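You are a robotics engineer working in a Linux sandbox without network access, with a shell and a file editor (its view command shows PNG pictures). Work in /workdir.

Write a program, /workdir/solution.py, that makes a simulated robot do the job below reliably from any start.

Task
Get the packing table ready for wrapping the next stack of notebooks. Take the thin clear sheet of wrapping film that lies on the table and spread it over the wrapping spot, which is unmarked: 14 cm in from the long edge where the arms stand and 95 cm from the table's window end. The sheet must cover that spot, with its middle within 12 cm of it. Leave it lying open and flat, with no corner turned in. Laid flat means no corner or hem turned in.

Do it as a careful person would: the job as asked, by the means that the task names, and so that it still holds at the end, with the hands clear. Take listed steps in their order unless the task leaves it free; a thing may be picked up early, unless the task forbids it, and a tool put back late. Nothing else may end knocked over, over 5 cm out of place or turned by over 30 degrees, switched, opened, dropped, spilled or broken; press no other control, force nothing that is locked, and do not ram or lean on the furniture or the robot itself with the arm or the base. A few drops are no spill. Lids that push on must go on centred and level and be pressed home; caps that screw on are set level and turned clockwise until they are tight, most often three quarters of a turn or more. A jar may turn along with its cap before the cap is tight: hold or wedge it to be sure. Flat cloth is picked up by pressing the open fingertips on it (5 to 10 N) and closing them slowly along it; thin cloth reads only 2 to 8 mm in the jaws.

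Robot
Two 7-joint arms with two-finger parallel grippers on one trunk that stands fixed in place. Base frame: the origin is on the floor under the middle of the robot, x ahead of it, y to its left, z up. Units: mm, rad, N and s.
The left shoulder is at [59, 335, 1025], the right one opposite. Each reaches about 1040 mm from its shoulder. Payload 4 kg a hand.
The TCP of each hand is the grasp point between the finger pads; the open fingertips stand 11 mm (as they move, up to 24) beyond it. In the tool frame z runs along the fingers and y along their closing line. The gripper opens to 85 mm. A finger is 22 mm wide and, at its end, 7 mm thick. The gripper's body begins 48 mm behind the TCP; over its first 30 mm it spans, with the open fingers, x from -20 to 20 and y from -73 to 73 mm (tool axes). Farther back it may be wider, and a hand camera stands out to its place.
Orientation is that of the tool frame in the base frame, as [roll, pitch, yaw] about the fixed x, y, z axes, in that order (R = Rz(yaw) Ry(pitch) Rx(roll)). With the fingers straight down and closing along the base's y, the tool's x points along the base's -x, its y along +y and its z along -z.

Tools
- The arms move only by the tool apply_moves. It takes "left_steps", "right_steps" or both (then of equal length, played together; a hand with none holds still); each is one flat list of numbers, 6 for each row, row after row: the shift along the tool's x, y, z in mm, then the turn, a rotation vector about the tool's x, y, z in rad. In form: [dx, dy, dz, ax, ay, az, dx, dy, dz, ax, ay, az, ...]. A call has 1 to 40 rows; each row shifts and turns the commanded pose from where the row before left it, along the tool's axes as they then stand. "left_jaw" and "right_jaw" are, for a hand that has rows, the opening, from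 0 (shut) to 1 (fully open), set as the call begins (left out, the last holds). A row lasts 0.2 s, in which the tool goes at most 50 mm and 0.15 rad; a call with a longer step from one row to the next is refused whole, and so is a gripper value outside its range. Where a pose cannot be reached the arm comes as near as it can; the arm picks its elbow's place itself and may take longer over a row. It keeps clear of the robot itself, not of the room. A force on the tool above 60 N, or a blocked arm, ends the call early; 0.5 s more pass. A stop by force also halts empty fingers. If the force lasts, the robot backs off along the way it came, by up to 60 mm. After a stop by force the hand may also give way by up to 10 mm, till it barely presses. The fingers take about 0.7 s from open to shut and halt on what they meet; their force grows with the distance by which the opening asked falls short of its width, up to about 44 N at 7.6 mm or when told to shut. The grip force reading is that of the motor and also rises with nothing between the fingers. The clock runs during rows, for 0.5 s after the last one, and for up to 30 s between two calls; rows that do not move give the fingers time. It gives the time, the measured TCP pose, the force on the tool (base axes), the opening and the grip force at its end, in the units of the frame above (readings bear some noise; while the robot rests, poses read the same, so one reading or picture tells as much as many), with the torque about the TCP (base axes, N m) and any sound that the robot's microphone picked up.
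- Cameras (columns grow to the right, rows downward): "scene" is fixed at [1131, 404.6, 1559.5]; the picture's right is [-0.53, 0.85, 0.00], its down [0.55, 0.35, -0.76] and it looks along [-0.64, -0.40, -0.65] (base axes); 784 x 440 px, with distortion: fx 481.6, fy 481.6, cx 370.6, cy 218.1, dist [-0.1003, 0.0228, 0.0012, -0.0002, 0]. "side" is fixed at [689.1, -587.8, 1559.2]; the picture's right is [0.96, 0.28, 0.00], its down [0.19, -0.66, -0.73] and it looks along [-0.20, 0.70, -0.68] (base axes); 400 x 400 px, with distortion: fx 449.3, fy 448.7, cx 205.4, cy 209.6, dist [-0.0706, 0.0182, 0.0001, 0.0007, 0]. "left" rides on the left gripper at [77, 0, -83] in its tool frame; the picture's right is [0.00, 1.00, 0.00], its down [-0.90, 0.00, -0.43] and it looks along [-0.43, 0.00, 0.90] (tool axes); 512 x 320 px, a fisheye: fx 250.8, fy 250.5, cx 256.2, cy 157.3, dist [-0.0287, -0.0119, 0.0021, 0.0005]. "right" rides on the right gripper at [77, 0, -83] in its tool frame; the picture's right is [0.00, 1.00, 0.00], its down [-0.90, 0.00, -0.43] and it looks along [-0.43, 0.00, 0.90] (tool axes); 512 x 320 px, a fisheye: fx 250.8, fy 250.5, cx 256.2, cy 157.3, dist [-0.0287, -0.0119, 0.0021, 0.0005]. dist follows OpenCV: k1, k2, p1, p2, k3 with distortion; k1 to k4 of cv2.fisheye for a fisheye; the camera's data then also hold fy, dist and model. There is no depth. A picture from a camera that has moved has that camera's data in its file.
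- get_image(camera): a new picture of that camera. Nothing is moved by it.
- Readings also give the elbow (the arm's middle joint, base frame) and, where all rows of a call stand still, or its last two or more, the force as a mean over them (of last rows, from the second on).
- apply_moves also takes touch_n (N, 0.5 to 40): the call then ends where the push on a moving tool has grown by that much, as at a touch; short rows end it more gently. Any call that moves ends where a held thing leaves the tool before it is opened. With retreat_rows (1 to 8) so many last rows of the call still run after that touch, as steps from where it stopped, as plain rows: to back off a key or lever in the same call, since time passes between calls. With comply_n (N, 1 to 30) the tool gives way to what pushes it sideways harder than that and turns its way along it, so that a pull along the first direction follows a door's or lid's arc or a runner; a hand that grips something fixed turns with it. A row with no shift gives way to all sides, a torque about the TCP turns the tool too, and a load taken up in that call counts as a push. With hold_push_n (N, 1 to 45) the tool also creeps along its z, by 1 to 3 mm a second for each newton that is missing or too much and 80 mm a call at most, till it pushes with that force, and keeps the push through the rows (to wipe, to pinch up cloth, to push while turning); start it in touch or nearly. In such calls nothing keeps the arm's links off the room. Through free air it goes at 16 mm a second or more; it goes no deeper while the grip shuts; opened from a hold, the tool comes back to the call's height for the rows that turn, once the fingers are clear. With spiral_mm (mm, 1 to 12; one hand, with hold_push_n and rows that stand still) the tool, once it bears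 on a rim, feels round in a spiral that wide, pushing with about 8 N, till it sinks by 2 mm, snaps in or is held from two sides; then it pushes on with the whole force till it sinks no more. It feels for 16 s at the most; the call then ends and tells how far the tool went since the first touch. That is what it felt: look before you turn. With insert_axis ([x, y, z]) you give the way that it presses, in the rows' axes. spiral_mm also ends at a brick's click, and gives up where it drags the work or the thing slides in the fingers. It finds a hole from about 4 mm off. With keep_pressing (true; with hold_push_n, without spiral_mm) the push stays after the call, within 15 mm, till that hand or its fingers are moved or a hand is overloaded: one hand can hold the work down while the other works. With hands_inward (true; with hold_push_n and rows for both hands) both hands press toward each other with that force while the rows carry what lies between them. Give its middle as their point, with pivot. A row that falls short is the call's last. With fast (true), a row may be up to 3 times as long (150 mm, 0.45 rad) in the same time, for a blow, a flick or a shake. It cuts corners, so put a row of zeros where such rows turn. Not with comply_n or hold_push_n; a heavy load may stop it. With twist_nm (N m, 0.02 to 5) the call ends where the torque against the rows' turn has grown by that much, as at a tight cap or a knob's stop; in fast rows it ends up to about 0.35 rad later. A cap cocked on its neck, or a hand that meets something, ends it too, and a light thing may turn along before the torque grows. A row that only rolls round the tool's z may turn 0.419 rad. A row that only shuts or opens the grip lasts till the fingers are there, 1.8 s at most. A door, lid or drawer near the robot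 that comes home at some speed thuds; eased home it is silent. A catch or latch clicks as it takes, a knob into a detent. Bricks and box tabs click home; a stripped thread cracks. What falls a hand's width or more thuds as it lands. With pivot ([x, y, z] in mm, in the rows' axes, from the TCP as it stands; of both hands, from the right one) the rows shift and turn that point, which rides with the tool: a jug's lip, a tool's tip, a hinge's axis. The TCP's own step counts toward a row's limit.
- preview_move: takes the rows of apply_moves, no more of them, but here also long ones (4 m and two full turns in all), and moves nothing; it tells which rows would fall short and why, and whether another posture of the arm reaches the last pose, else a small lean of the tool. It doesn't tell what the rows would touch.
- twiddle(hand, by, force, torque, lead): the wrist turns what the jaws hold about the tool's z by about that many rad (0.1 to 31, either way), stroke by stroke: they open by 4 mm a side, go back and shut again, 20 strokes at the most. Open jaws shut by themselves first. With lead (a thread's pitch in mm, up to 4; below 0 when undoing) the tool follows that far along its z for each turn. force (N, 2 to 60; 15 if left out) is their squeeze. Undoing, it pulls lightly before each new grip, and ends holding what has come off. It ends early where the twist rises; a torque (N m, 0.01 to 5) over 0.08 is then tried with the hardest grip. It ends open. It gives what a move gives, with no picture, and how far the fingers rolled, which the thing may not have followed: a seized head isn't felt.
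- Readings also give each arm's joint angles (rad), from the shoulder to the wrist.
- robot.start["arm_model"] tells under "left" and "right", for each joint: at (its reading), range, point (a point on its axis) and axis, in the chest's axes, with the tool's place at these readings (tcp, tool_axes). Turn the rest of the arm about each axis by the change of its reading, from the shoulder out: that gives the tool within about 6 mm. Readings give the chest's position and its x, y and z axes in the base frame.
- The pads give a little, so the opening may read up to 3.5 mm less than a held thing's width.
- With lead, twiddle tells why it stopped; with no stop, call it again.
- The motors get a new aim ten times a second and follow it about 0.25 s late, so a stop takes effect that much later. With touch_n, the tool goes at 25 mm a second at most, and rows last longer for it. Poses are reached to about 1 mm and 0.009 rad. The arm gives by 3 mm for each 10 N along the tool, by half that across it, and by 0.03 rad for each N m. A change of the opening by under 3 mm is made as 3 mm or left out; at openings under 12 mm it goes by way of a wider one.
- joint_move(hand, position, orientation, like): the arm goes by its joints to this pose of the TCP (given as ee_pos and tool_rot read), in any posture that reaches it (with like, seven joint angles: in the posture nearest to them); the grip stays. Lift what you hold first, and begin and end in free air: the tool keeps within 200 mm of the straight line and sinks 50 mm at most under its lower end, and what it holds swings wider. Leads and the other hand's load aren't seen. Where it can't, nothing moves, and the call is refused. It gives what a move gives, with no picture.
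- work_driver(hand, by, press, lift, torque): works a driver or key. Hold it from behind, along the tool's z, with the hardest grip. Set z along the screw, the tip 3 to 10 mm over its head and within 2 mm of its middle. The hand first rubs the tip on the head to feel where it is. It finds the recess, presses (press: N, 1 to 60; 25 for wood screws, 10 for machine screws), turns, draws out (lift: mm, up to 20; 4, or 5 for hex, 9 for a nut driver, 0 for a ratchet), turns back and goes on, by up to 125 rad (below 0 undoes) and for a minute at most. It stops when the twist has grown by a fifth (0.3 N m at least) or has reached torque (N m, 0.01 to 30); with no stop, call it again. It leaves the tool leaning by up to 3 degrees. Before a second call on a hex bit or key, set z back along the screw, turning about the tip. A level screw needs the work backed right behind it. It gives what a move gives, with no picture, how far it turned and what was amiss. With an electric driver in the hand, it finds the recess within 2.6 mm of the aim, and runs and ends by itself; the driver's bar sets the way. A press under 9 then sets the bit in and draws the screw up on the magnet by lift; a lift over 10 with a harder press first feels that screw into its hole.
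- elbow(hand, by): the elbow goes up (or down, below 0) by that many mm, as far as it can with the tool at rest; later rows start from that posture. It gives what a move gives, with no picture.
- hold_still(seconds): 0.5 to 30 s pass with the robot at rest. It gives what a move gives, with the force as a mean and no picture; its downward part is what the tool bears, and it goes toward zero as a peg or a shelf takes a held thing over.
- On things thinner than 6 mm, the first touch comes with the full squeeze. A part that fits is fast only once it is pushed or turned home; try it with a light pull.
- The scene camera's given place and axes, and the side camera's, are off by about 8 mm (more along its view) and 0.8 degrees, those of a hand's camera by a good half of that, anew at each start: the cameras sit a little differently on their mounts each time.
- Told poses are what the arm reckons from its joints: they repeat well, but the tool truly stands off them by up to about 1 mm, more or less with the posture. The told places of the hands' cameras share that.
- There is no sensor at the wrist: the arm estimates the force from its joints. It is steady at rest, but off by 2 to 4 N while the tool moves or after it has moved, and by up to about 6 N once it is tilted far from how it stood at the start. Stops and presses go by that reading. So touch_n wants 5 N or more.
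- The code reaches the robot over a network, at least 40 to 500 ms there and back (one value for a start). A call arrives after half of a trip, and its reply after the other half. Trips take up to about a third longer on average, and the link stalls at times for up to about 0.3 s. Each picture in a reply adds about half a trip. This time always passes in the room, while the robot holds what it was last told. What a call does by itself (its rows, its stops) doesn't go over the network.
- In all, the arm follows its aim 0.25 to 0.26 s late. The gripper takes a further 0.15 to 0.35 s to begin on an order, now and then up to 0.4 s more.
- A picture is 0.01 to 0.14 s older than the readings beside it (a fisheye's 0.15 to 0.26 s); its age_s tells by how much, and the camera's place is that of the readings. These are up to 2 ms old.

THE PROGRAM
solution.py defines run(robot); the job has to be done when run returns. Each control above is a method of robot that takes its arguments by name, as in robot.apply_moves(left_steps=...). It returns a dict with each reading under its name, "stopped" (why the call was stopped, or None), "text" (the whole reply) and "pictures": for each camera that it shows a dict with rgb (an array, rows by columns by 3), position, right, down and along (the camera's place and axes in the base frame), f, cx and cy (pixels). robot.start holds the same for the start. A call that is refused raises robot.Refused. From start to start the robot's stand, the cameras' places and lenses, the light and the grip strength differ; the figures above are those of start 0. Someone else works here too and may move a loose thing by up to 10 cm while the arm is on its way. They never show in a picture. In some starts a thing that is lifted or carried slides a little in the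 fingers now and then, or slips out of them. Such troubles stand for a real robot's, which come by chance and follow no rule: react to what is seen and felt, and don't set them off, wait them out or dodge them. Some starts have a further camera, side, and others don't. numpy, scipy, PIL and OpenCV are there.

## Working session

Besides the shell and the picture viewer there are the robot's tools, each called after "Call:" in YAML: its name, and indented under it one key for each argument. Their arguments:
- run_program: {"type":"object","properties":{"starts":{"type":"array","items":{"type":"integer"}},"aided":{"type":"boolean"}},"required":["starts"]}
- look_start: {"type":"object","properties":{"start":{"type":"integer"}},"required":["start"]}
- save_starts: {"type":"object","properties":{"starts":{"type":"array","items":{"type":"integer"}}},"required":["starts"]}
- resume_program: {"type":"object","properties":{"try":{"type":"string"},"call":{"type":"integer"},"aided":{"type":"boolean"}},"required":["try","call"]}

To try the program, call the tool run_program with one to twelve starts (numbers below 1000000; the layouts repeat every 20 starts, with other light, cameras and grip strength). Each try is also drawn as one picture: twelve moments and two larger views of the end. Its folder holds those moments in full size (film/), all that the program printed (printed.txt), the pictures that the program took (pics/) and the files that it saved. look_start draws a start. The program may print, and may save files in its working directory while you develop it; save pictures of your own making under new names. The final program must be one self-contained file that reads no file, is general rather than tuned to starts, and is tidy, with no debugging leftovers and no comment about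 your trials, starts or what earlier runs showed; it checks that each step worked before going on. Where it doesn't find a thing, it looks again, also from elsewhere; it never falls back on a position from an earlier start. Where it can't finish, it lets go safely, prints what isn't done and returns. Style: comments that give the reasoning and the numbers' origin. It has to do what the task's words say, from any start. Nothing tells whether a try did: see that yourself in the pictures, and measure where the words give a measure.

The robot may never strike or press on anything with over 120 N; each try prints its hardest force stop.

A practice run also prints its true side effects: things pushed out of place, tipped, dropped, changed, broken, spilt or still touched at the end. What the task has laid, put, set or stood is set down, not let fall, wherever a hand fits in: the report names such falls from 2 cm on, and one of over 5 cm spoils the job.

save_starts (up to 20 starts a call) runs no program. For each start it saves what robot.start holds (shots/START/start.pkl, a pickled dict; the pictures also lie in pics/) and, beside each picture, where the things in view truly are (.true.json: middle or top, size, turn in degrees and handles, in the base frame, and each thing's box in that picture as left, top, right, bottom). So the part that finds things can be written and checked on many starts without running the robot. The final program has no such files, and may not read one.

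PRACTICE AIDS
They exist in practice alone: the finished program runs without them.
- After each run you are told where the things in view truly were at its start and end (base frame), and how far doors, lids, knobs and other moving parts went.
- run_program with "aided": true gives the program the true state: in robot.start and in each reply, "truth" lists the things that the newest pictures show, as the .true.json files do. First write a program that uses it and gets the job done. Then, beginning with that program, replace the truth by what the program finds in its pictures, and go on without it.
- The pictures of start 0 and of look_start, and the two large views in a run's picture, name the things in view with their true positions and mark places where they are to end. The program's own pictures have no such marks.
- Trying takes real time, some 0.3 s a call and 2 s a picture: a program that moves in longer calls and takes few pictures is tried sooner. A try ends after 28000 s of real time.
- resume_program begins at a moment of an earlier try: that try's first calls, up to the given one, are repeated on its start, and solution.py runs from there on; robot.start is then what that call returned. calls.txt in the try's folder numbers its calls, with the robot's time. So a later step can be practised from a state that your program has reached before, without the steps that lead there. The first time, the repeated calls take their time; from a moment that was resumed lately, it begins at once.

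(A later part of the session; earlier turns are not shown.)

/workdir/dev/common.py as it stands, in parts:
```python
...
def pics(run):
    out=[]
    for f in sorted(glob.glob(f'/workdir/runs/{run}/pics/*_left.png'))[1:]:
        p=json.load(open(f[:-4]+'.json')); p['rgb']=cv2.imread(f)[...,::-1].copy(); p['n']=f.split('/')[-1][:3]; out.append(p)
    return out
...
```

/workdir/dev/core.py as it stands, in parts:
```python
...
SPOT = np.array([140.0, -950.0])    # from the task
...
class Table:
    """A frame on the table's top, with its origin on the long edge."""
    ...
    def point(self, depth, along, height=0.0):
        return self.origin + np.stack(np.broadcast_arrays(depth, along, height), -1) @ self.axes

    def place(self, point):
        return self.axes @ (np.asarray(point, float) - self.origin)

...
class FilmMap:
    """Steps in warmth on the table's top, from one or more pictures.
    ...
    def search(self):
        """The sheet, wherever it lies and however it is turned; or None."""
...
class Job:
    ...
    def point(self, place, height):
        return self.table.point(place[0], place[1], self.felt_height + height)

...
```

Call:
run_program:
  starts: [211,416,618,802,1204,2306,3407,4509,5613,6715]

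```text
start 211: the program ran to its end; ended at 82 s after 40 calls; force stops 0; side effects: none; picture: runs/022_start211/film.png
truly, at the start (base frame, mm): wrapping film sheet middle [706.0, 378.0, 900.0], its own corners [[578.0, 545.0, 900.0], [578.0, 211.0, 900.0], [834.0, 210.0, 900.0], [834.0, 544.0, 900.0]], 100% lying open; wrapping spot top [695.0, -17.0, 900.0], turned -88.0 degrees
truly, at the end (base frame, mm): wrapping film sheet middle [694.0, -12.0, 900.0], its own corners [[558.0, 149.0, 900.0], [573.0, -184.0, 900.0], [829.0, -173.0, 900.0], [814.0, 161.0, 900.0]], 100% lying open; wrapping spot top [695.0, -17.0, 900.0], turned -88.0 degrees; spiral notebook middle [703.0, -349.0, 991.0], turned -179.0 degrees; notebook cover middle [705.0, -349.0, 995.0], turned to -0.0 degrees (shut 0.0, open 185.0); spiral notebook middle [703.0, -348.0, 975.0], turned -179.0 degrees; notebook cover middle [705.0, -348.0, 979.0], turned to -0.0 degrees (shut 0.0, open 185.0); notebook cover middle [709.0, -328.0, 947.0], turned to -0.0 degrees (shut 0.0, open 185.0); spiral notebook middle [703.0, -347.0, 959.0], turned -179.0 degrees; notebook cover middle [705.0, -347.0, 963.0], turned to -0.0 degrees (shut 0.0, open 185.0); notebook cover middle [708.0, -348.0, 971.0], turned to -0.0 degrees (shut 0.0, open 185.0); notebook cover middle [712.0, -349.0, 987.0], turned to -0.0 degrees (shut 0.0, open 185.0); spiral notebook middle [709.0, -330.0, 943.0], turned 88.0 degrees; spiral notebook middle [714.0, -349.0, 983.0], turned -178.0 degrees; spiral notebook middle [709.0, -348.0, 967.0], turned -179.0 degrees; spiral notebook middle [709.0, -330.0, 935.0], turned 87.0 degrees; notebook cover middle [709.0, -328.0, 931.0], turned to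 -0.0 degrees (shut 0.0, open 185.0)
truly, parts that move: notebook cover turns from 0 (shut) to 185 (open) degrees: -0 at the start, -0 to -0 on the way, -0 at the end; notebook cover turns from 0 (shut) to 185 (open) degrees: -0 at the start, -0 to -0 on the way, -0 at the end; notebook cover turns from 0 (shut) to 185 (open) degrees: -0 at the start, -0 to -0 on the way, -0 at the end; notebook cover turns from 0 (shut) to 185 (open) degrees: -0 at the start, -0 to -0 on the way, -0 at the end; notebook cover turns from 0 (shut) to 185 (open) degrees: -0 at the start, -0 to -0 on the way, -0 at the end; notebook cover turns from 0 (shut) to 185 (open) degrees: -0 at the start, -0 to -0 on the way, -0 at the end; notebook cover turns from 0 (shut) to 185 (open) degrees: -0 at the start, -0 to -0 on the way, -0 at the end; notebook cover turns from 0 (shut) to 185 (open) degrees: -0 at the start, -0 to -0 on the way, -0 at the end
The sheet lies open and flat, its middle 3 mm from the spot.

start 416: the program ran to its end; ended at 104 s after 49 calls; force stops 0; side effects: none; picture: runs/022_start416/film.png
truly, at the start (base frame, mm): wrapping film sheet middle [675.0, 338.0, 900.0], its own corners [[556.0, 511.0, 900.0], [538.0, 178.0, 900.0], [793.0, 164.0, 900.0], [812.0, 498.0, 900.0]], 100% lying open; wrapping spot top [643.0, -56.0, 900.0], turned -91.0 degrees; notebook cover middle [636.0, -388.0, 995.0], turned to -0.0 degrees (shut 0.0, open 185.0); spiral notebook middle [634.0, -388.0, 991.0], turned 178.0 degrees; notebook cover middle [636.0, -387.0, 979.0], turned to -0.0 degrees (shut 0.0, open 185.0); spiral notebook middle [634.0, -387.0, 975.0], turned 178.0 degrees; notebook cover middle [643.0, -389.0, 987.0], turned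 to -0.0 degrees (shut 0.0, open 185.0); notebook cover middle [641.0, -368.0, 947.0], turned to -0.0 degrees (shut 0.0, open 185.0); spiral notebook middle [645.0, -389.0, 983.0], turned 179.0 degrees; notebook cover middle [636.0, -386.0, 963.0], turned to -0.0 degrees (shut 0.0, open 185.0); spiral notebook middle [641.0, -369.0, 943.0], turned 85.0 degrees; spiral notebook middle [634.0, -386.0, 959.0], turned 178.0 degrees; spiral notebook middle [640.0, -387.0, 967.0], turned 178.0 degrees; spiral notebook middle [641.0, -369.0, 935.0], turned 84.0 degrees; notebook cover middle [641.0, -368.0, 931.0], turned to -0.0 degrees (shut 0.0, open 185.0); notebook cover middle [639.0, -386.0, 955.0], turned to -0.0 degrees (shut 0.0, open 185.0)
truly, at the end (base frame, mm): wrapping film sheet middle [646.0, -44.0, 900.0], its own corners [[519.0, 124.0, 900.0], [516.0, -210.0, 900.0], [772.0, -213.0, 900.0], [775.0, 121.0, 900.0]], 100% lying open; wrapping spot top [643.0, -56.0, 900.0], turned -91.0 degrees; spiral notebook middle [634.0, -388.0, 991.0], turned 178.0 degrees; notebook cover middle [636.0, -388.0, 995.0], turned to -0.0 degrees (shut 0.0, open 185.0); spiral notebook middle [634.0, -387.0, 975.0], turned 178.0 degrees; notebook cover middle [641.0, -368.0, 947.0], turned to -0.0 degrees (shut 0.0, open 185.0); notebook cover middle [636.0, -387.0, 979.0], turned to -0.0 degrees (shut 0.0, open 185.0); spiral notebook middle [641.0, -369.0, 943.0], turned 85.0 degrees; notebook cover middle [643.0, -389.0, 987.0], turned to -0.0 degrees (shut 0.0, open 185.0); notebook cover middle [636.0, -386.0, 963.0], turned to -0.0 degrees (shut 0.0, open 185.0); notebook cover middle [639.0, -387.0, 971.0], turned to -0.0 degrees (shut 0.0, open 185.0); spiral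 notebook middle [634.0, -386.0, 959.0], turned 178.0 degrees; spiral notebook middle [641.0, -369.0, 935.0], turned 84.0 degrees; spiral notebook middle [645.0, -389.0, 983.0], turned 179.0 degrees; notebook cover middle [641.0, -368.0, 931.0], turned to -0.0 degrees (shut 0.0, open 185.0); spiral notebook middle [640.0, -387.0, 967.0], turned 178.0 degrees
truly, parts that move: notebook cover turns from 0 (shut) to 185 (open) degrees: -0 at the start, -0 to -0 on the way, -0 at the end; notebook cover turns from 0 (shut) to 185 (open) degrees: -0 at the start, -0 to -0 on the way, -0 at the end; notebook cover turns from 0 (shut) to 185 (open) degrees: -0 at the start, -0 to -0 on the way, -0 at the end; notebook cover turns from 0 (shut) to 185 (open) degrees: -0 at the start, -0 to -0 on the way, -0 at the end; notebook cover turns from 0 (shut) to 185 (open) degrees: -0 at the start, -0 to -0 on the way, -0 at the end; notebook cover turns from 0 (shut) to 185 (open) degrees: -0 at the start, -0 to -0 on the way, -0 at the end; notebook cover turns from 0 (shut) to 185 (open) degrees: -0 at the start, -0 to -0 on the way, -0 at the end; bench scale tare button slides from 0 (shut) to 2 (open) mm: -0 at the start, -0 to -0 on the way, -0 at the end
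The sheet lies open and flat, its middle 1 mm from the spot.

start 618: the program ran to its end; ended at 94 s after 40 calls; force stops 0; side effects: none; picture: runs/022_start618/film.png
truly, at the start (base frame, mm): wrapping film sheet middle [716.0, 326.0, 900.0], its own corners [[601.0, 502.0, 900.0], [575.0, 169.0, 900.0], [831.0, 149.0, 900.0], [856.0, 482.0, 900.0]], 100% lying open; wrapping spot top [676.0, -67.0, 900.0], turned -92.0 degrees; notebook cover middle [661.0, -399.0, 995.0], turned to -0.0 degrees (shut 0.0, open 185.0); spiral notebook middle [659.0, -399.0, 991.0], turned 177.0 degrees; notebook cover middle [661.0, -398.0, 979.0], turned to -0.0 degrees (shut 0.0, open 185.0); spiral notebook middle [659.0, -398.0, 975.0], turned 177.0 degrees; notebook cover middle [666.0, -379.0, 947.0], turned to -0.0 degrees (shut 0.0, open 185.0); notebook cover middle [667.0, -400.0, 987.0], turned to -0.0 degrees (shut 0.0, open 185.0); notebook cover middle [663.0, -398.0, 971.0], turned to -0.0 degrees (shut 0.0, open 185.0); spiral notebook middle [666.0, -380.0, 943.0], turned 83.0 degrees; notebook cover middle [660.0, -397.0, 963.0], turned to -0.0 degrees (shut 0.0, open 185.0); spiral notebook middle [669.0, -400.0, 983.0], turned 177.0 degrees; spiral notebook middle [658.0, -397.0, 959.0], turned 177.0 degrees; spiral notebook middle [665.0, -398.0, 967.0], turned 177.0 degrees; spiral notebook middle [666.0, -380.0, 935.0], turned 82.0 degrees; notebook cover middle [666.0, -379.0, 931.0], turned to -0.0 degrees (shut 0.0, open 185.0)
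truly, at the end (base frame, mm): wrapping film sheet middle [676.0, -60.0, 900.0], its own corners [[555.0, 112.0, 900.0], [541.0, -221.0, 900.0], [797.0, -232.0, 900.0], [811.0, 102.0, 900.0]], 100% lying open; wrapping spot top [676.0, -67.0, 900.0], turned -92.0 degrees; spiral notebook middle [659.0, -399.0, 991.0], turned 177.0 degrees; notebook cover middle [661.0, -399.0, 995.0], turned to -0.0 degrees (shut 0.0, open 185.0); spiral notebook middle [659.0, -398.0, 975.0], turned 177.0 degrees; notebook cover middle [661.0, -398.0, 979.0], turned to -0.0 degrees (shut 0.0, open 185.0); notebook cover middle [666.0, -379.0, 947.0], turned to -0.0 degrees (shut 0.0, open 185.0); spiral notebook middle [666.0, -380.0, 943.0], turned 83.0 degrees; spiral notebook middle [658.0, -397.0, 959.0], turned 177.0 degrees; notebook cover middle [660.0, -397.0, 963.0], turned to -0.0 degrees (shut 0.0, open 185.0); notebook cover middle [667.0, -400.0, 987.0], turned to -0.0 degrees (shut 0.0, open 185.0); notebook cover middle [663.0, -398.0, 971.0], turned to -0.0 degrees (shut 0.0, open 185.0); spiral notebook middle [666.0, -380.0, 935.0], turned 82.0 degrees; notebook cover middle [666.0, -379.0, 931.0], turned to -0.0 degrees (shut 0.0, open 185.0); spiral notebook middle [669.0, -400.0, 983.0], turned 177.0 degrees; spiral notebook middle [665.0, -398.0, 967.0], turned 177.0 degrees
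truly, parts that move: notebook cover turns from 0 (shut) to 185 (open) degrees: -0 at the start, -0 to -0 on the way, -0 at the end; notebook cover turns from 0 (shut) to 185 (open) degrees: -0 at the start, -0 to -0 on the way, -0 at the end; notebook cover turns from 0 (shut) to 185 (open) degrees: -0 at the start, -0 to -0 on the way, -0 at the end; notebook cover turns from 0 (shut) to 185 (open) degrees: -0 at the start, -0 to -0 on the way, -0 at the end; notebook cover turns from 0 (shut) to 185 (open) degrees: -0 at the start, -0 to -0 on the way, -0 at the end; notebook cover turns from 0 (shut) to 185 (open) degrees: -0 at the start, -0 to -0 on the way, -0 at the end; notebook cover turns from 0 (shut) to 185 (open) degrees: -0 at the start, -0 to -0 on the way, -0 at the end; bench scale tare button slides from 0 (shut) to 2 (open) mm: -0 at the start, -0 to -0 on the way, -0 at the end
The sheet lies open and flat, its middle 5 mm from the spot.

start 802: the program ran to its end; ended at 104 s after 49 calls; force stops 0; side effects: none; picture: runs/022_start802/film.png
truly, at the start (base frame, mm): wrapping film sheet middle [661.0, 378.0, 900.0], its own corners [[534.0, 546.0, 900.0], [531.0, 212.0, 900.0], [787.0, 210.0, 900.0], [790.0, 544.0, 900.0]], 100% lying open; wrapping spot top [647.0, -17.0, 900.0], turned -88.0 degrees; notebook cover middle [655.0, -349.0, 995.0], turned to -0.0 degrees (shut 0.0, open 185.0); spiral notebook middle [653.0, -349.0, 991.0], turned -179.0 degrees; notebook cover middle [655.0, -348.0, 979.0], turned to -0.0 degrees (shut 0.0, open 185.0); spiral notebook middle [653.0, -348.0, 975.0], turned -179.0 degrees; notebook cover middle [662.0, -349.0, 987.0], turned to -0.0 degrees (shut 0.0,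 open 185.0)
truly, at the end (base frame, mm): wrapping film sheet middle [647.0, -10.0, 900.0], its own corners [[512.0, 151.0, 900.0], [527.0, -182.0, 900.0], [782.0, -171.0, 900.0], [767.0, 163.0, 900.0]], 100% lying open; wrapping spot top [647.0, -17.0, 900.0], turned -88.0 degrees; spiral notebook middle [653.0, -349.0, 991.0], turned -179.0 degrees; notebook cover middle [655.0, -349.0, 995.0], turned to -0.0 degrees (shut 0.0, open 185.0); spiral notebook middle [653.0, -348.0, 975.0], turned -179.0 degrees; notebook cover middle [655.0, -348.0, 979.0], turned to -0.0 degrees (shut 0.0, open 185.0); notebook cover middle [659.0, -328.0, 947.0], turned to -0.0 degrees (shut 0.0, open 185.0); notebook cover middle [662.0, -349.0, 987.0], turned to -0.0 degrees (shut 0.0, open 185.0); notebook cover middle [655.0, -347.0, 963.0], turned to -0.0 degrees (shut 0.0, open 185.0); spiral notebook middle [653.0, -347.0, 959.0], turned -179.0 degrees; notebook cover middle [658.0, -348.0, 971.0], turned to -0.0 degrees (shut 0.0, open 185.0); spiral notebook middle [659.0, -330.0, 943.0], turned 87.0 degrees; spiral notebook middle [664.0, -349.0, 983.0], turned -179.0 degrees; notebook cover middle [659.0, -332.0, 939.0], turned to -0.0 degrees (shut 0.0, open 185.0); spiral notebook middle [659.0, -348.0, 967.0], turned -179.0 degrees; spiral notebook middle [659.0, -330.0, 935.0], turned 86.0 degrees
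truly, parts that move: notebook cover turns from 0 (shut) to 185 (open) degrees: -0 at the start, -0 to -0 on the way, -0 at the end; notebook cover turns from 0 (shut) to 185 (open) degrees: -0 at the start, -0 to -0 on the way, -0 at the end; notebook cover turns from 0 (shut) to 185 (open) degrees: -0 at the start, -0 to -0 on the way, -0 at the end; notebook cover turns from 0 (shut) to 185 (open) degrees: -0 at the start, -0 to -0 on the way, -0 at the end; notebook cover turns from 0 (shut) to 185 (open) degrees: -0 at the start, -0 to -0 on the way, -0 at the end; notebook cover turns from 0 (shut) to 185 (open) degrees: -0 at the start, -0 to -0 on the way, -0 at the end; notebook cover turns from 0 (shut) to 185 (open) degrees: -0 at the start, -0 to -0 on the way, -0 at the end; notebook cover turns from 0 (shut) to 185 (open) degrees: -0 at the start, -0 to -0 on the way, -0 at the end
The sheet lies open and flat, its middle 3 mm from the spot.

start 1204: the program ran to its end; ended at 83 s after 40 calls; force stops 0; side effects: none; picture: runs/022_start1204/film.png
truly, at the start (base frame, mm): wrapping film sheet middle [725.0, 337.0, 900.0], its own corners [[619.0, 519.0, 900.0], [577.0, 187.0, 900.0], [831.0, 155.0, 900.0], [873.0, 487.0, 900.0]], 100% lying open; wrapping spot top [666.0, -54.0, 900.0], turned -95.0 degrees; notebook cover middle [635.0, -385.0, 995.0], turned to -0.0 degrees (shut 0.0, open 185.0); spiral notebook middle [633.0, -384.0, 991.0], turned 174.0 degrees; notebook cover middle [635.0, -384.0, 979.0], turned to -0.0 degrees (shut 0.0, open 185.0); spiral notebook middle [633.0, -383.0, 975.0], turned 174.0 degrees; notebook cover middle [641.0, -385.0, 987.0], turned to -0.0 degrees (shut 0.0, open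 185.0); notebook cover middle [641.0, -364.0, 947.0], turned to -0.0 degrees (shut 0.0, open 185.0); notebook cover middle [637.0, -384.0, 971.0], turned to -0.0 degrees (shut 0.0, open 185.0); spiral notebook middle [643.0, -386.0, 983.0], turned 175.0 degrees; notebook cover middle [634.0, -382.0, 963.0], turned to -0.0 degrees (shut 0.0, open 185.0); spiral notebook middle [633.0, -382.0, 959.0], turned 174.0 degrees; spiral notebook middle [641.0, -366.0, 943.0], turned 81.0 degrees; spiral notebook middle [639.0, -384.0, 967.0], turned 174.0 degrees; spiral notebook middle [641.0, -366.0, 935.0], turned 80.0 degrees; notebook cover middle [638.0, -383.0, 955.0], turned to -0.0 degrees (shut 0.0, open 185.0)
truly, at the end (base frame, mm): wrapping film sheet middle [664.0, -43.0, 900.0], its own corners [[553.0, 136.0, 900.0], [521.0, -196.0, 900.0], [775.0, -221.0, 900.0], [808.0, 111.0, 900.0]], 100% lying open; wrapping spot top [666.0, -54.0, 900.0], turned -95.0 degrees; spiral notebook middle [633.0, -384.0, 991.0], turned 174.0 degrees; notebook cover middle [635.0, -385.0, 995.0], turned to -0.0 degrees (shut 0.0, open 185.0); spiral notebook middle [633.0, -383.0, 975.0], turned 174.0 degrees; notebook cover middle [635.0, -384.0, 979.0], turned to -0.0 degrees (shut 0.0, open 185.0); notebook cover middle [641.0, -364.0, 947.0], turned to -0.0 degrees (shut 0.0, open 185.0); notebook cover middle [641.0, -385.0, 987.0], turned to -0.0 degrees (shut 0.0, open 185.0); notebook cover middle [634.0, -382.0, 963.0], turned to -0.0 degrees (shut 0.0, open 185.0); spiral notebook middle [641.0, -366.0, 943.0], turned 81.0 degrees; spiral notebook middle [633.0, -382.0, 959.0], turned 174.0 degrees; notebook cover middle [637.0, -384.0, 971.0], turned to -0.0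 degrees (shut 0.0, open 185.0); spiral notebook middle [643.0, -386.0, 983.0], turned 175.0 degrees; spiral notebook middle [639.0, -384.0, 967.0], turned 174.0 degrees; spiral notebook middle [641.0, -366.0, 935.0], turned 80.0 degrees; notebook cover middle [641.0, -364.0, 931.0], turned to -0.0 degrees (shut 0.0, open 185.0)
truly, parts that move: notebook cover turns from 0 (shut) to 185 (open) degrees: -0 at the start, -0 to -0 on the way, -0 at the end; notebook cover turns from 0 (shut) to 185 (open) degrees: -0 at the start, -0 to -0 on the way, -0 at the end; notebook cover turns from 0 (shut) to 185 (open) degrees: -0 at the start, -0 to -0 on the way, -0 at the end; notebook cover turns from 0 (shut) to 185 (open) degrees: -0 at the start, -0 to -0 on the way, -0 at the end; notebook cover turns from 0 (shut) to 185 (open) degrees: -0 at the start, -0 to -0 on the way, -0 at the end; notebook cover turns from 0 (shut) to 185 (open) degrees: -0 at the start, -0 to -0 on the way, -0 at the end; notebook cover turns from 0 (shut) to 185 (open) degrees: -0 at the start, -0 to -0 on the way, -0 at the end; notebook cover turns from 0 (shut) to 185 (open) degrees: -0 at the start, -0 to -0 on the way, -0 at the end
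The sheet lies open and flat, its middle 4 mm from the spot.

start 2306: the program ran to its end; ended at 81 s after 40 calls; force stops 0; side effects: none; picture: runs/022_start2306/film.png
truly, at the start (base frame, mm): wrapping film sheet middle [667.0, 365.0, 900.0], its own corners [[547.0, 537.0, 900.0], [532.0, 203.0, 900.0], [788.0, 192.0, 900.0], [802.0, 526.0, 900.0]], 100% lying open; wrapping spot top [641.0, -30.0, 900.0], turned -90.0 degrees; notebook cover middle [637.0, -362.0, 995.0], turned to -0.0 degrees (shut 0.0, open 185.0); spiral notebook middle [636.0, -362.0, 991.0], turned 179.0 degrees; notebook cover middle [637.0, -361.0, 979.0], turned to -0.0 degrees (shut 0.0, open 185.0); spiral notebook middle [636.0, -361.0, 975.0], turned 179.0 degrees; notebook cover middle [642.0, -341.0, 947.0], turned to -0.0 degrees (shut 0.0, open 185.0); notebook cover middle [644.0, -362.0, 987.0], turned to -0.0 degrees (shut 0.0, open 185.0); spiral notebook middle [646.0, -362.0, 983.0], turned 179.0 degrees; notebook cover middle [640.0, -361.0, 971.0], turned to -0.0 degrees (shut 0.0, open 185.0); spiral notebook middle [642.0, -343.0, 943.0], turned 85.0 degrees; notebook cover middle [637.0, -360.0, 963.0], turned to -0.0 degrees (shut 0.0, open 185.0); spiral notebook middle [635.0, -360.0, 959.0], turned 179.0 degrees; spiral notebook middle [642.0, -361.0, 967.0], turned 179.0 degrees; notebook cover middle [642.0, -344.0, 939.0], turned to -0.0 degrees (shut 0.0, open 185.0); spiral notebook middle [642.0, -343.0, 935.0], turned 84.0 degrees
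truly, at the end (base frame, mm): wrapping film sheet middle [640.0, -26.0, 900.0], its own corners [[516.0, 144.0, 900.0], [509.0, -190.0, 900.0], [765.0, -195.0, 900.0], [772.0, 139.0, 900.0]], 100% lying open; wrapping spot top [641.0, -30.0, 900.0], turned -90.0 degrees; spiral notebook middle [636.0, -362.0, 991.0], turned 179.0 degrees; notebook cover middle [637.0, -362.0, 995.0], turned to -0.0 degrees (shut 0.0, open 185.0); spiral notebook middle [636.0, -361.0, 975.0], turned 179.0 degrees; notebook cover middle [637.0, -361.0, 979.0], turned to -0.0 degrees (shut 0.0, open 185.0); notebook cover middle [642.0, -341.0, 947.0], turned to -0.0 degrees (shut 0.0, open 185.0); notebook cover middle [644.0, -362.0, 987.0], turned to -0.0 degrees (shut 0.0, open 185.0); spiral notebook middle [642.0, -343.0, 943.0], turned 85.0 degrees; notebook cover middle [637.0, -360.0, 963.0], turned to -0.0 degrees (shut 0.0, open 185.0); notebook cover middle [640.0, -361.0, 971.0], turned to -0.0 degrees (shut 0.0, open 185.0); spiral notebook middle [635.0, -360.0, 959.0], turned 179.0 degrees; spiral notebook middle [646.0, -362.0, 983.0], turned 179.0 degrees; notebook cover middle [642.0, -344.0, 939.0], turned to -0.0 degrees (shut 0.0, open 185.0); spiral notebook middle [642.0, -361.0, 967.0], turned 179.0 degrees; spiral notebook middle [642.0, -343.0, 935.0], turned 84.0 degrees
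truly, parts that move: notebook cover turns from 0 (shut) to 185 (open) degrees: -0 at the start, -0 to -0 on the way, -0 at the end; notebook cover turns from 0 (shut) to 185 (open) degrees: -0 at the start, -0 to -0 on the way, -0 at the end; notebook cover turns from 0 (shut) to 185 (open) degrees: -0 at the start, -0 to -0 on the way, -0 at the end; notebook cover turns from 0 (shut) to 185 (open) degrees: -0 at the start, -0 to -0 on the way, -0 at the end; notebook cover turns from 0 (shut) to 185 (open) degrees: -0 at the start, -0 to -0 on the way, -0 at the end; notebook cover turns from 0 (shut) to 185 (open) degrees: -0 at the start, -0 to -0 on the way, -0 at the end; notebook cover turns from 0 (shut) to 185 (open) degrees: -0 at the start, -0 to -0 on the way, -0 at the end; bench scale tare button slides from 0 (shut) to 2 (open) mm: -0 at the start, -0 to -0 on the way, -0 at the end
The sheet lies open and flat, its middle 1 mm from the spot.

start 3407: the program ran to its end; ended at 82 s after 40 calls; force stops 0; side effects: none; picture: runs/022_start3407/film.png
truly, at the start (base frame, mm): wrapping film sheet middle [680.0, 408.0, 900.0], its own corners [[546.0, 570.0, 900.0], [559.0, 237.0, 900.0], [814.0, 246.0, 900.0], [802.0, 580.0, 900.0]], 100% lying open; wrapping spot top [685.0, 13.0, 900.0], turned -86.0 degrees
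truly, at the end (base frame, mm): wrapping film sheet middle [684.0, 17.0, 900.0], its own corners [[540.0, 171.0, 900.0], [574.0, -162.0, 900.0], [828.0, -136.0, 900.0], [795.0, 196.0, 900.0]], 100% lying open; wrapping spot top [685.0, 13.0, 900.0], turned -86.0 degrees; spiral notebook middle [707.0, -318.0, 991.0], turned -176.0 degrees; notebook cover middle [708.0, -318.0, 995.0], turned to -0.0 degrees (shut 0.0, open 185.0); spiral notebook middle [707.0, -317.0, 975.0], turned -176.0 degrees; notebook cover middle [708.0, -317.0, 979.0], turned to -0.0 degrees (shut 0.0, open 185.0); notebook cover middle [711.0, -297.0, 947.0], turned to -0.0 degrees (shut 0.0, open 185.0); spiral notebook middle [706.0, -316.0, 959.0], turned -177.0 degrees; notebook cover middle [708.0, -316.0, 963.0], turned to -0.0 degrees (shut 0.0, open 185.0); notebook cover middle [715.0, -318.0, 987.0], turned to -0.0 degrees (shut 0.0, open 185.0); notebook cover middle [711.0, -317.0, 971.0], turned to -0.0 degrees (shut 0.0, open 185.0); spiral notebook middle [711.0, -299.0, 943.0], turned 90.0 degrees; spiral notebook middle [717.0, -318.0, 983.0], turned -176.0 degrees; spiral notebook middle [713.0, -317.0, 967.0], turned -177.0 degrees; notebook cover middle [711.0, -300.0, 939.0], turned to -0.0 degrees (shut 0.0, open 185.0); spiral notebook middle [711.0, -299.0, 935.0], turned 89.0 degrees
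truly, parts that move: notebook cover turns from 0 (shut) to 185 (open) degrees: -0 at the start, -0 to -0 on the way, -0 at the end; notebook cover turns from 0 (shut) to 185 (open) degrees: -0 at the start, -0 to -0 on the way, -0 at the end; notebook cover turns from 0 (shut) to 185 (open) degrees: -0 at the start, -0 to -0 on the way, -0 at the end; notebook cover turns from 0 (shut) to 185 (open) degrees: -0 at the start, -0 to -0 on the way, -0 at the end; notebook cover turns from 0 (shut) to 185 (open) degrees: -0 at the start, -0 to -0 on the way, -0 at the end; notebook cover turns from 0 (shut) to 185 (open) degrees: -0 at the start, -0 to -0 on the way, -0 at the end; notebook cover turns from 0 (shut) to 185 (open) degrees: -0 at the start, -0 to -0 on the way, -0 at the end; notebook cover turns from 0 (shut) to 185 (open) degrees: -0 at the start, -0 to -0 on the way, -0 at the end
The sheet lies open and flat, its middle 2 mm from the spot.

start 4509: the program ran to its end; ended at 85 s after 40 calls; force stops 0; side effects: none; picture: runs/022_start4509/film.png
truly, at the start (base frame, mm): wrapping film sheet middle [689.0, 312.0, 900.0], its own corners [[573.0, 488.0, 900.0], [549.0, 155.0, 900.0], [805.0, 137.0, 900.0], [828.0, 470.0, 900.0]], 100% lying open; wrapping spot top [651.0, -81.0, 900.0], turned -92.0 degrees
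truly, at the end (base frame, mm): wrapping film sheet middle [651.0, -69.0, 900.0], its own corners [[526.0, 100.0, 901.0], [520.0, -233.0, 900.0], [776.0, -238.0, 900.0], [782.0, 96.0, 900.0]], 100% lying open; wrapping spot top [651.0, -81.0, 900.0], turned -92.0 degrees; spiral notebook middle [637.0, -413.0, 991.0], turned 178.0 degrees; notebook cover middle [639.0, -413.0, 995.0], turned to -0.0 degrees (shut 0.0, open 185.0); notebook cover middle [644.0, -392.0, 947.0], turned to -0.0 degrees (shut 0.0, open 185.0); spiral notebook middle [637.0, -412.0, 975.0], turned 178.0 degrees; notebook cover middle [639.0, -412.0, 979.0], turned to -0.0 degrees (shut 0.0, open 185.0); spiral notebook middle [644.0, -394.0, 943.0], turned 84.0 degrees; notebook cover middle [646.0, -413.0, 987.0], turned to -0.0 degrees (shut 0.0, open 185.0); notebook cover middle [638.0, -411.0, 963.0], turned to -0.0 degrees (shut 0.0, open 185.0); spiral notebook middle [637.0, -411.0, 959.0], turned 177.0 degrees; notebook cover middle [641.0, -412.0, 971.0], turned to -0.0 degrees (shut 0.0, open 185.0); spiral notebook middle [644.0, -394.0, 935.0], turned 83.0 degrees; notebook cover middle [644.0, -392.0, 931.0], turned to -0.0 degrees (shut 0.0, open 185.0); spiral notebook middle [647.0, -413.0, 983.0], turned 178.0 degrees; spiral notebook middle [643.0, -412.0, 967.0], turned 177.0 degrees
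truly, parts that move: notebook cover turns from 0 (shut) to 185 (open) degrees: -0 at the start, -0 to -0 on the way, -0 at the end; notebook cover turns from 0 (shut) to 185 (open) degrees: -0 at the start, -0 to -0 on the way, -0 at the end; notebook cover turns from 0 (shut) to 185 (open) degrees: -0 at the start, -0 to -0 on the way, -0 at the end; notebook cover turns from 0 (shut) to 185 (open) degrees: -0 at the start, -0 to -0 on the way, -0 at the end; notebook cover turns from 0 (shut) to 185 (open) degrees: -0 at the start, -0 to -0 on the way, -0 at the end; notebook cover turns from 0 (shut) to 185 (open) degrees: -0 at the start, -0 to -0 on the way, -0 at the end; notebook cover turns from 0 (shut) to 185 (open) degrees: -0 at the start, -0 to -0 on the way, -0 at the end; bench scale tare button slides from 0 (shut) to 2 (open) mm: -0 at the start, -0 to -0 on the way, -0 at the end
The sheet lies open and flat, its middle 3 mm from the spot.

start 5613: the program ran to its end; ended at 95 s after 40 calls; force stops 0; side effects: none; picture: runs/022_start5613/film.png
truly, at the start (base frame, mm): wrapping film sheet middle [696.0, 284.0, 900.0], its own corners [[588.0, 464.0, 900.0], [550.0, 132.0, 900.0], [804.0, 103.0, 900.0], [843.0, 435.0, 900.0]], 100% lying open; wrapping spot top [641.0, -108.0, 900.0], turned -94.0 degrees; notebook cover middle [614.0, -439.0, 995.0], turned to -0.0 degrees (shut 0.0, open 185.0); spiral notebook middle [612.0, -439.0, 991.0], turned 175.0 degrees; notebook cover middle [614.0, -438.0, 979.0], turned to -0.0 degrees (shut 0.0, open 185.0); spiral notebook middle [612.0, -438.0, 975.0], turned 175.0 degrees; notebook cover middle [621.0, -440.0, 987.0], turned to -0.0 degrees (shut 0.0,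 open 185.0); spiral notebook middle [623.0, -440.0, 983.0], turned 175.0 degrees; notebook cover middle [617.0, -438.0, 971.0], turned to -0.0 degrees (shut 0.0, open 185.0); notebook cover middle [614.0, -437.0, 963.0], turned to -0.0 degrees (shut 0.0, open 185.0); notebook cover middle [620.0, -418.0, 947.0], turned to -0.0 degrees (shut 0.0, open 185.0); spiral notebook middle [612.0, -436.0, 959.0], turned 175.0 degrees; spiral notebook middle [619.0, -438.0, 967.0], turned 174.0 degrees; spiral notebook middle [620.0, -420.0, 943.0], turned 81.0 degrees
truly, at the end (base frame, mm): wrapping film sheet middle [644.0, -93.0, 900.0], its own corners [[529.0, 82.0, 900.0], [504.0, -250.0, 900.0], [759.0, -269.0, 900.0], [784.0, 64.0, 900.0]], 100% lying open; wrapping spot top [641.0, -108.0, 900.0], turned -94.0 degrees; spiral notebook middle [612.0, -439.0, 991.0], turned 175.0 degrees; notebook cover middle [614.0, -439.0, 995.0], turned to -0.0 degrees (shut 0.0, open 185.0); notebook cover middle [620.0, -418.0, 947.0], turned to -0.0 degrees (shut 0.0, open 185.0); spiral notebook middle [612.0, -438.0, 975.0], turned 175.0 degrees; notebook cover middle [614.0, -438.0, 979.0], turned to -0.0 degrees (shut 0.0, open 185.0); spiral notebook middle [620.0, -420.0, 943.0], turned 81.0 degrees; notebook cover middle [621.0, -440.0, 987.0], turned to -0.0 degrees (shut 0.0, open 185.0); spiral notebook middle [620.0, -420.0, 935.0], turned 80.0 degrees; notebook cover middle [614.0, -437.0, 963.0], turned to -0.0 degrees (shut 0.0, open 185.0); spiral notebook middle [612.0, -436.0, 959.0], turned 175.0 degrees; notebook cover middle [617.0, -438.0, 971.0], turned to -0.0 degrees (shut 0.0, open 185.0); notebook cover middle [620.0, -418.0, 931.0], turned to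 -0.0 degrees (shut 0.0, open 185.0); spiral notebook middle [623.0, -440.0, 983.0], turned 175.0 degrees; spiral notebook middle [619.0, -438.0, 967.0], turned 174.0 degrees
truly, parts that move: notebook cover turns from 0 (shut) to 185 (open) degrees: -0 at the start, -0 to -0 on the way, -0 at the end; notebook cover turns from 0 (shut) to 185 (open) degrees: -0 at the start, -0 to -0 on the way, -0 at the end; notebook cover turns from 0 (shut) to 185 (open) degrees: -0 at the start, -0 to -0 on the way, -0 at the end; notebook cover turns from 0 (shut) to 185 (open) degrees: -0 at the start, -0 to -0 on the way, -0 at the end; notebook cover turns from 0 (shut) to 185 (open) degrees: -0 at the start, -0 to -0 on the way, -0 at the end; notebook cover turns from 0 (shut) to 185 (open) degrees: -0 at the start, -0 to -0 on the way, -0 at the end; notebook cover turns from 0 (shut) to 185 (open) degrees: -0 at the start, -0 to -0 on the way, -0 at the end; bench scale tare button slides from 0 (shut) to 2 (open) mm: -0 at the start, -0 to -0 on the way, -0 at the end
The sheet lies open and flat, its middle 4 mm from the spot.

start 6715: the program ran to its end; ended at 88 s after 40 calls; force stops 0; side effects: none; picture: runs/022_start6715/film.png
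truly, at the start (base frame, mm): wrapping film sheet middle [735.0, 361.0, 900.0], its own corners [[614.0, 533.0, 900.0], [600.0, 199.0, 900.0], [856.0, 189.0, 900.0], [869.0, 522.0, 900.0]], 100% lying open; wrapping spot top [709.0, -33.0, 900.0], turned -90.0 degrees; spiral notebook middle [704.0, -366.0, 991.0], turned 179.0 degrees; notebook cover middle [706.0, -366.0, 995.0], turned to -0.0 degrees (shut 0.0, open 185.0); notebook cover middle [706.0, -365.0, 979.0], turned to -0.0 degrees (shut 0.0, open 185.0); spiral notebook middle [704.0, -365.0, 975.0], turned 179.0 degrees; notebook cover middle [713.0, -366.0, 987.0], turned to -0.0 degrees (shut 0.0, open 185.0); notebook cover middle [706.0, -364.0, 963.0], turned to -0.0 degrees (shut 0.0, open 185.0); spiral notebook middle [704.0, -364.0, 959.0], turned 179.0 degrees; notebook cover middle [711.0, -345.0, 947.0], turned to -0.0 degrees (shut 0.0, open 185.0); spiral notebook middle [715.0, -366.0, 983.0], turned 180.0 degrees; spiral notebook middle [710.0, -364.0, 967.0], turned 179.0 degrees; spiral notebook middle [711.0, -347.0, 943.0], turned 85.0 degrees; notebook cover middle [710.0, -348.0, 939.0], turned to -0.0 degrees (shut 0.0, open 185.0); notebook cover middle [709.0, -364.0, 955.0], turned to -0.0 degrees (shut 0.0, open 185.0); spiral notebook middle [710.0, -346.0, 935.0], turned 84.0 degrees
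truly, at the end (base frame, mm): wrapping film sheet middle [706.0, -30.0, 900.0], its own corners [[578.0, 137.0, 900.0], [578.0, -197.0, 900.0], [834.0, -197.0, 900.0], [834.0, 137.0, 900.0]], 100% lying open; wrapping spot top [709.0, -33.0, 900.0], turned -90.0 degrees; spiral notebook middle [704.0, -366.0, 991.0], turned 179.0 degrees; notebook cover middle [706.0, -366.0, 995.0], turned to -0.0 degrees (shut 0.0, open 185.0); spiral notebook middle [704.0, -365.0, 975.0], turned 179.0 degrees; notebook cover middle [706.0, -365.0, 979.0], turned to -0.0 degrees (shut 0.0, open 185.0); notebook cover middle [711.0, -345.0, 947.0], turned to -0.0 degrees (shut 0.0, open 185.0); spiral notebook middle [704.0, -364.0, 959.0], turned 179.0 degrees; notebook cover middle [706.0, -364.0, 963.0], turned to -0.0 degrees (shut 0.0, open 185.0); notebook cover middle [709.0, -364.0, 971.0], turned to -0.0 degrees (shut 0.0, open 185.0); spiral notebook middle [711.0, -347.0, 943.0], turned 85.0 degrees; notebook cover middle [713.0, -366.0, 987.0], turned to -0.0 degrees (shut 0.0, open 185.0); notebook cover middle [710.0, -348.0, 939.0], turned to -0.0 degrees (shut 0.0, open 185.0); spiral notebook middle [710.0, -364.0, 967.0], turned 179.0 degrees; spiral notebook middle [715.0, -366.0, 983.0], turned 180.0 degrees; spiral notebook middle [710.0, -346.0, 935.0], turned 84.0 degrees
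truly, parts that move: notebook cover turns from 0 (shut) to 185 (open) degrees: -0 at the start, -0 to -0 on the way, -0 at the end; notebook cover turns from 0 (shut) to 185 (open) degrees: -0 at the start, -0 to -0 on the way, -0 at the end; notebook cover turns from 0 (shut) to 185 (open) degrees: -0 at the start, -0 to -0 on the way, -0 at the end; notebook cover turns from 0 (shut) to 185 (open) degrees: -0 at the start, -0 to -0 on the way, -0 at the end; notebook cover turns from 0 (shut) to 185 (open) degrees: -0 at the start, -0 to -0 on the way, -0 at the end; notebook cover turns from 0 (shut) to 185 (open) degrees: -0 at the start, -0 to -0 on the way, -0 at the end; notebook cover turns from 0 (shut) to 185 (open) degrees: -0 at the start, -0 to -0 on the way, -0 at the end; notebook cover turns from 0 (shut) to 185 (open) degrees: -0 at the start, -0 to -0 on the way, -0 at the end
The sheet lies open and flat, its middle 4 mm from the spot.
```

```bash
cd /workdir; cmp solution.py runs/022_start416/solution.py && echo same; cat > dev/t13.py <<'E'
import sys; sys.path.insert(0,'/workdir/dev')
from common import *
from core import *
for run,spot,yaw in (('022_start416',(643,-56),-1.0),('022_start802',(647,-17),2.2)):
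    tb=Table(np.zeros(3),np.radians(yaw)); tb.origin=np.array([*spot,900.])-tb.point(*SPOT)
    print(run)
    for p in pics(run)[3:]:
        s=FilmMap([p],tb).search(); print('  ',p['n'],'height %.0f'%tb.place(p['position'])[2],s and (s.middle.round().tolist(),round(float(np.degrees(s.turn)),1)))
E
python dev/t13.py
```

```text
same
022_start416
   013 height 304 None
   016 height 309 ([168.0, -553.0], -1.8)
   021 height 130 None
   027 height 307 ([100.0, -635.0], -3.0)
   033 height 130 ([99.0, -635.0], -3.0)
   039 height 307 ([100.0, -636.0], 0.0)
   060 height 305 ([146.0, -936.0], 0.9)
   062 height 307 ([146.0, -935.0], 0.8)
022_start802
   013 height 311 None
   016 height 311 ([170.0, -554.0], -2.4)
   022 height 130 None
   028 height 308 ([103.0, -638.0], -3.3)
   034 height 130 ([103.0, -638.0], -3.6)
   040 height 309 ([104.0, -643.0], -0.0)
   061 height 309 ([142.0, -941.0], 0.7)
   063 height 308 ([141.0, -943.0], 0.8)
```

View /workdir/runs/022_start416/film.png

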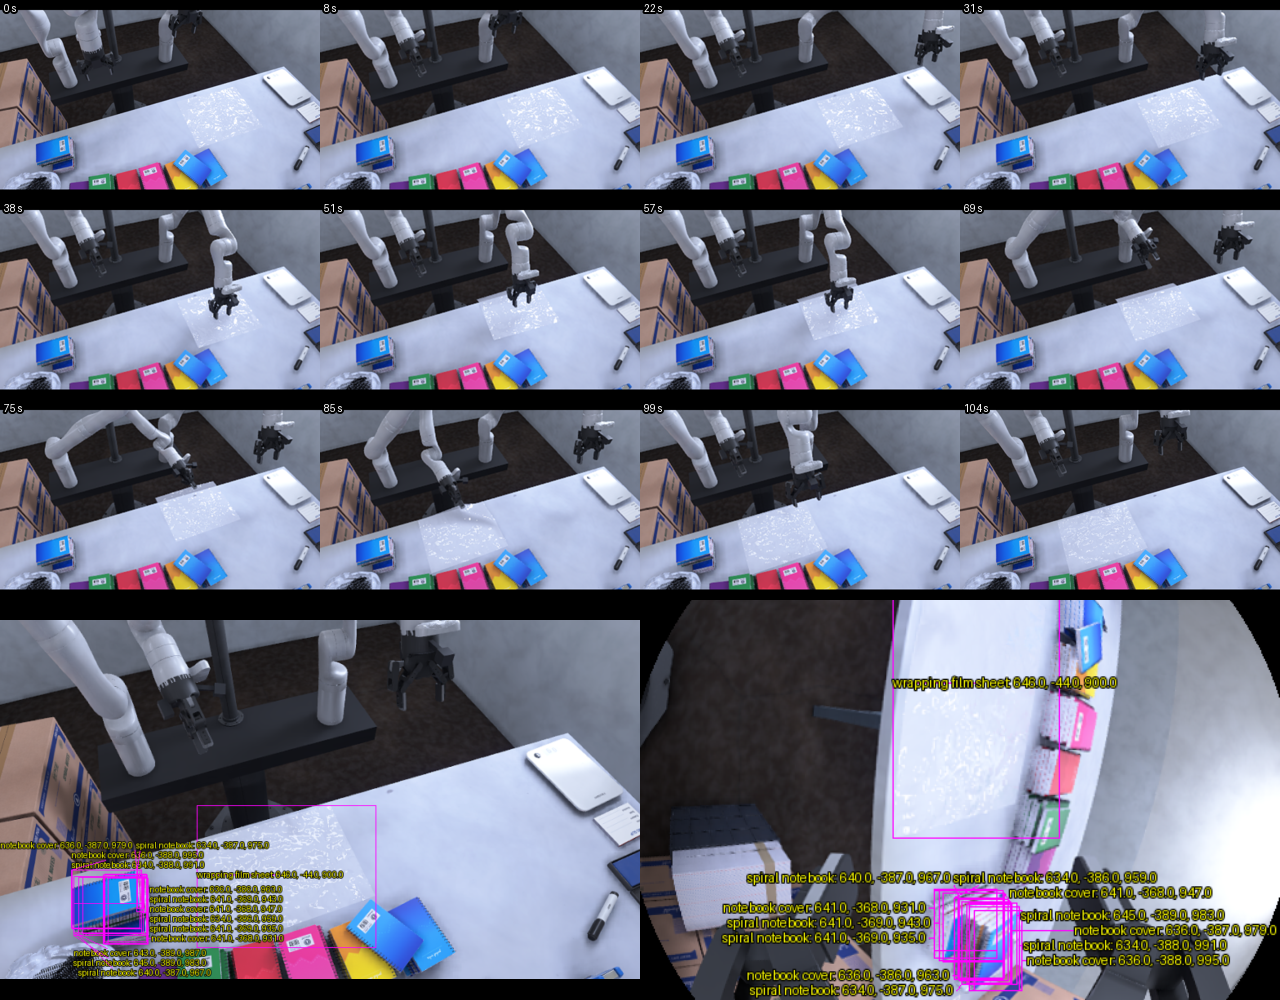

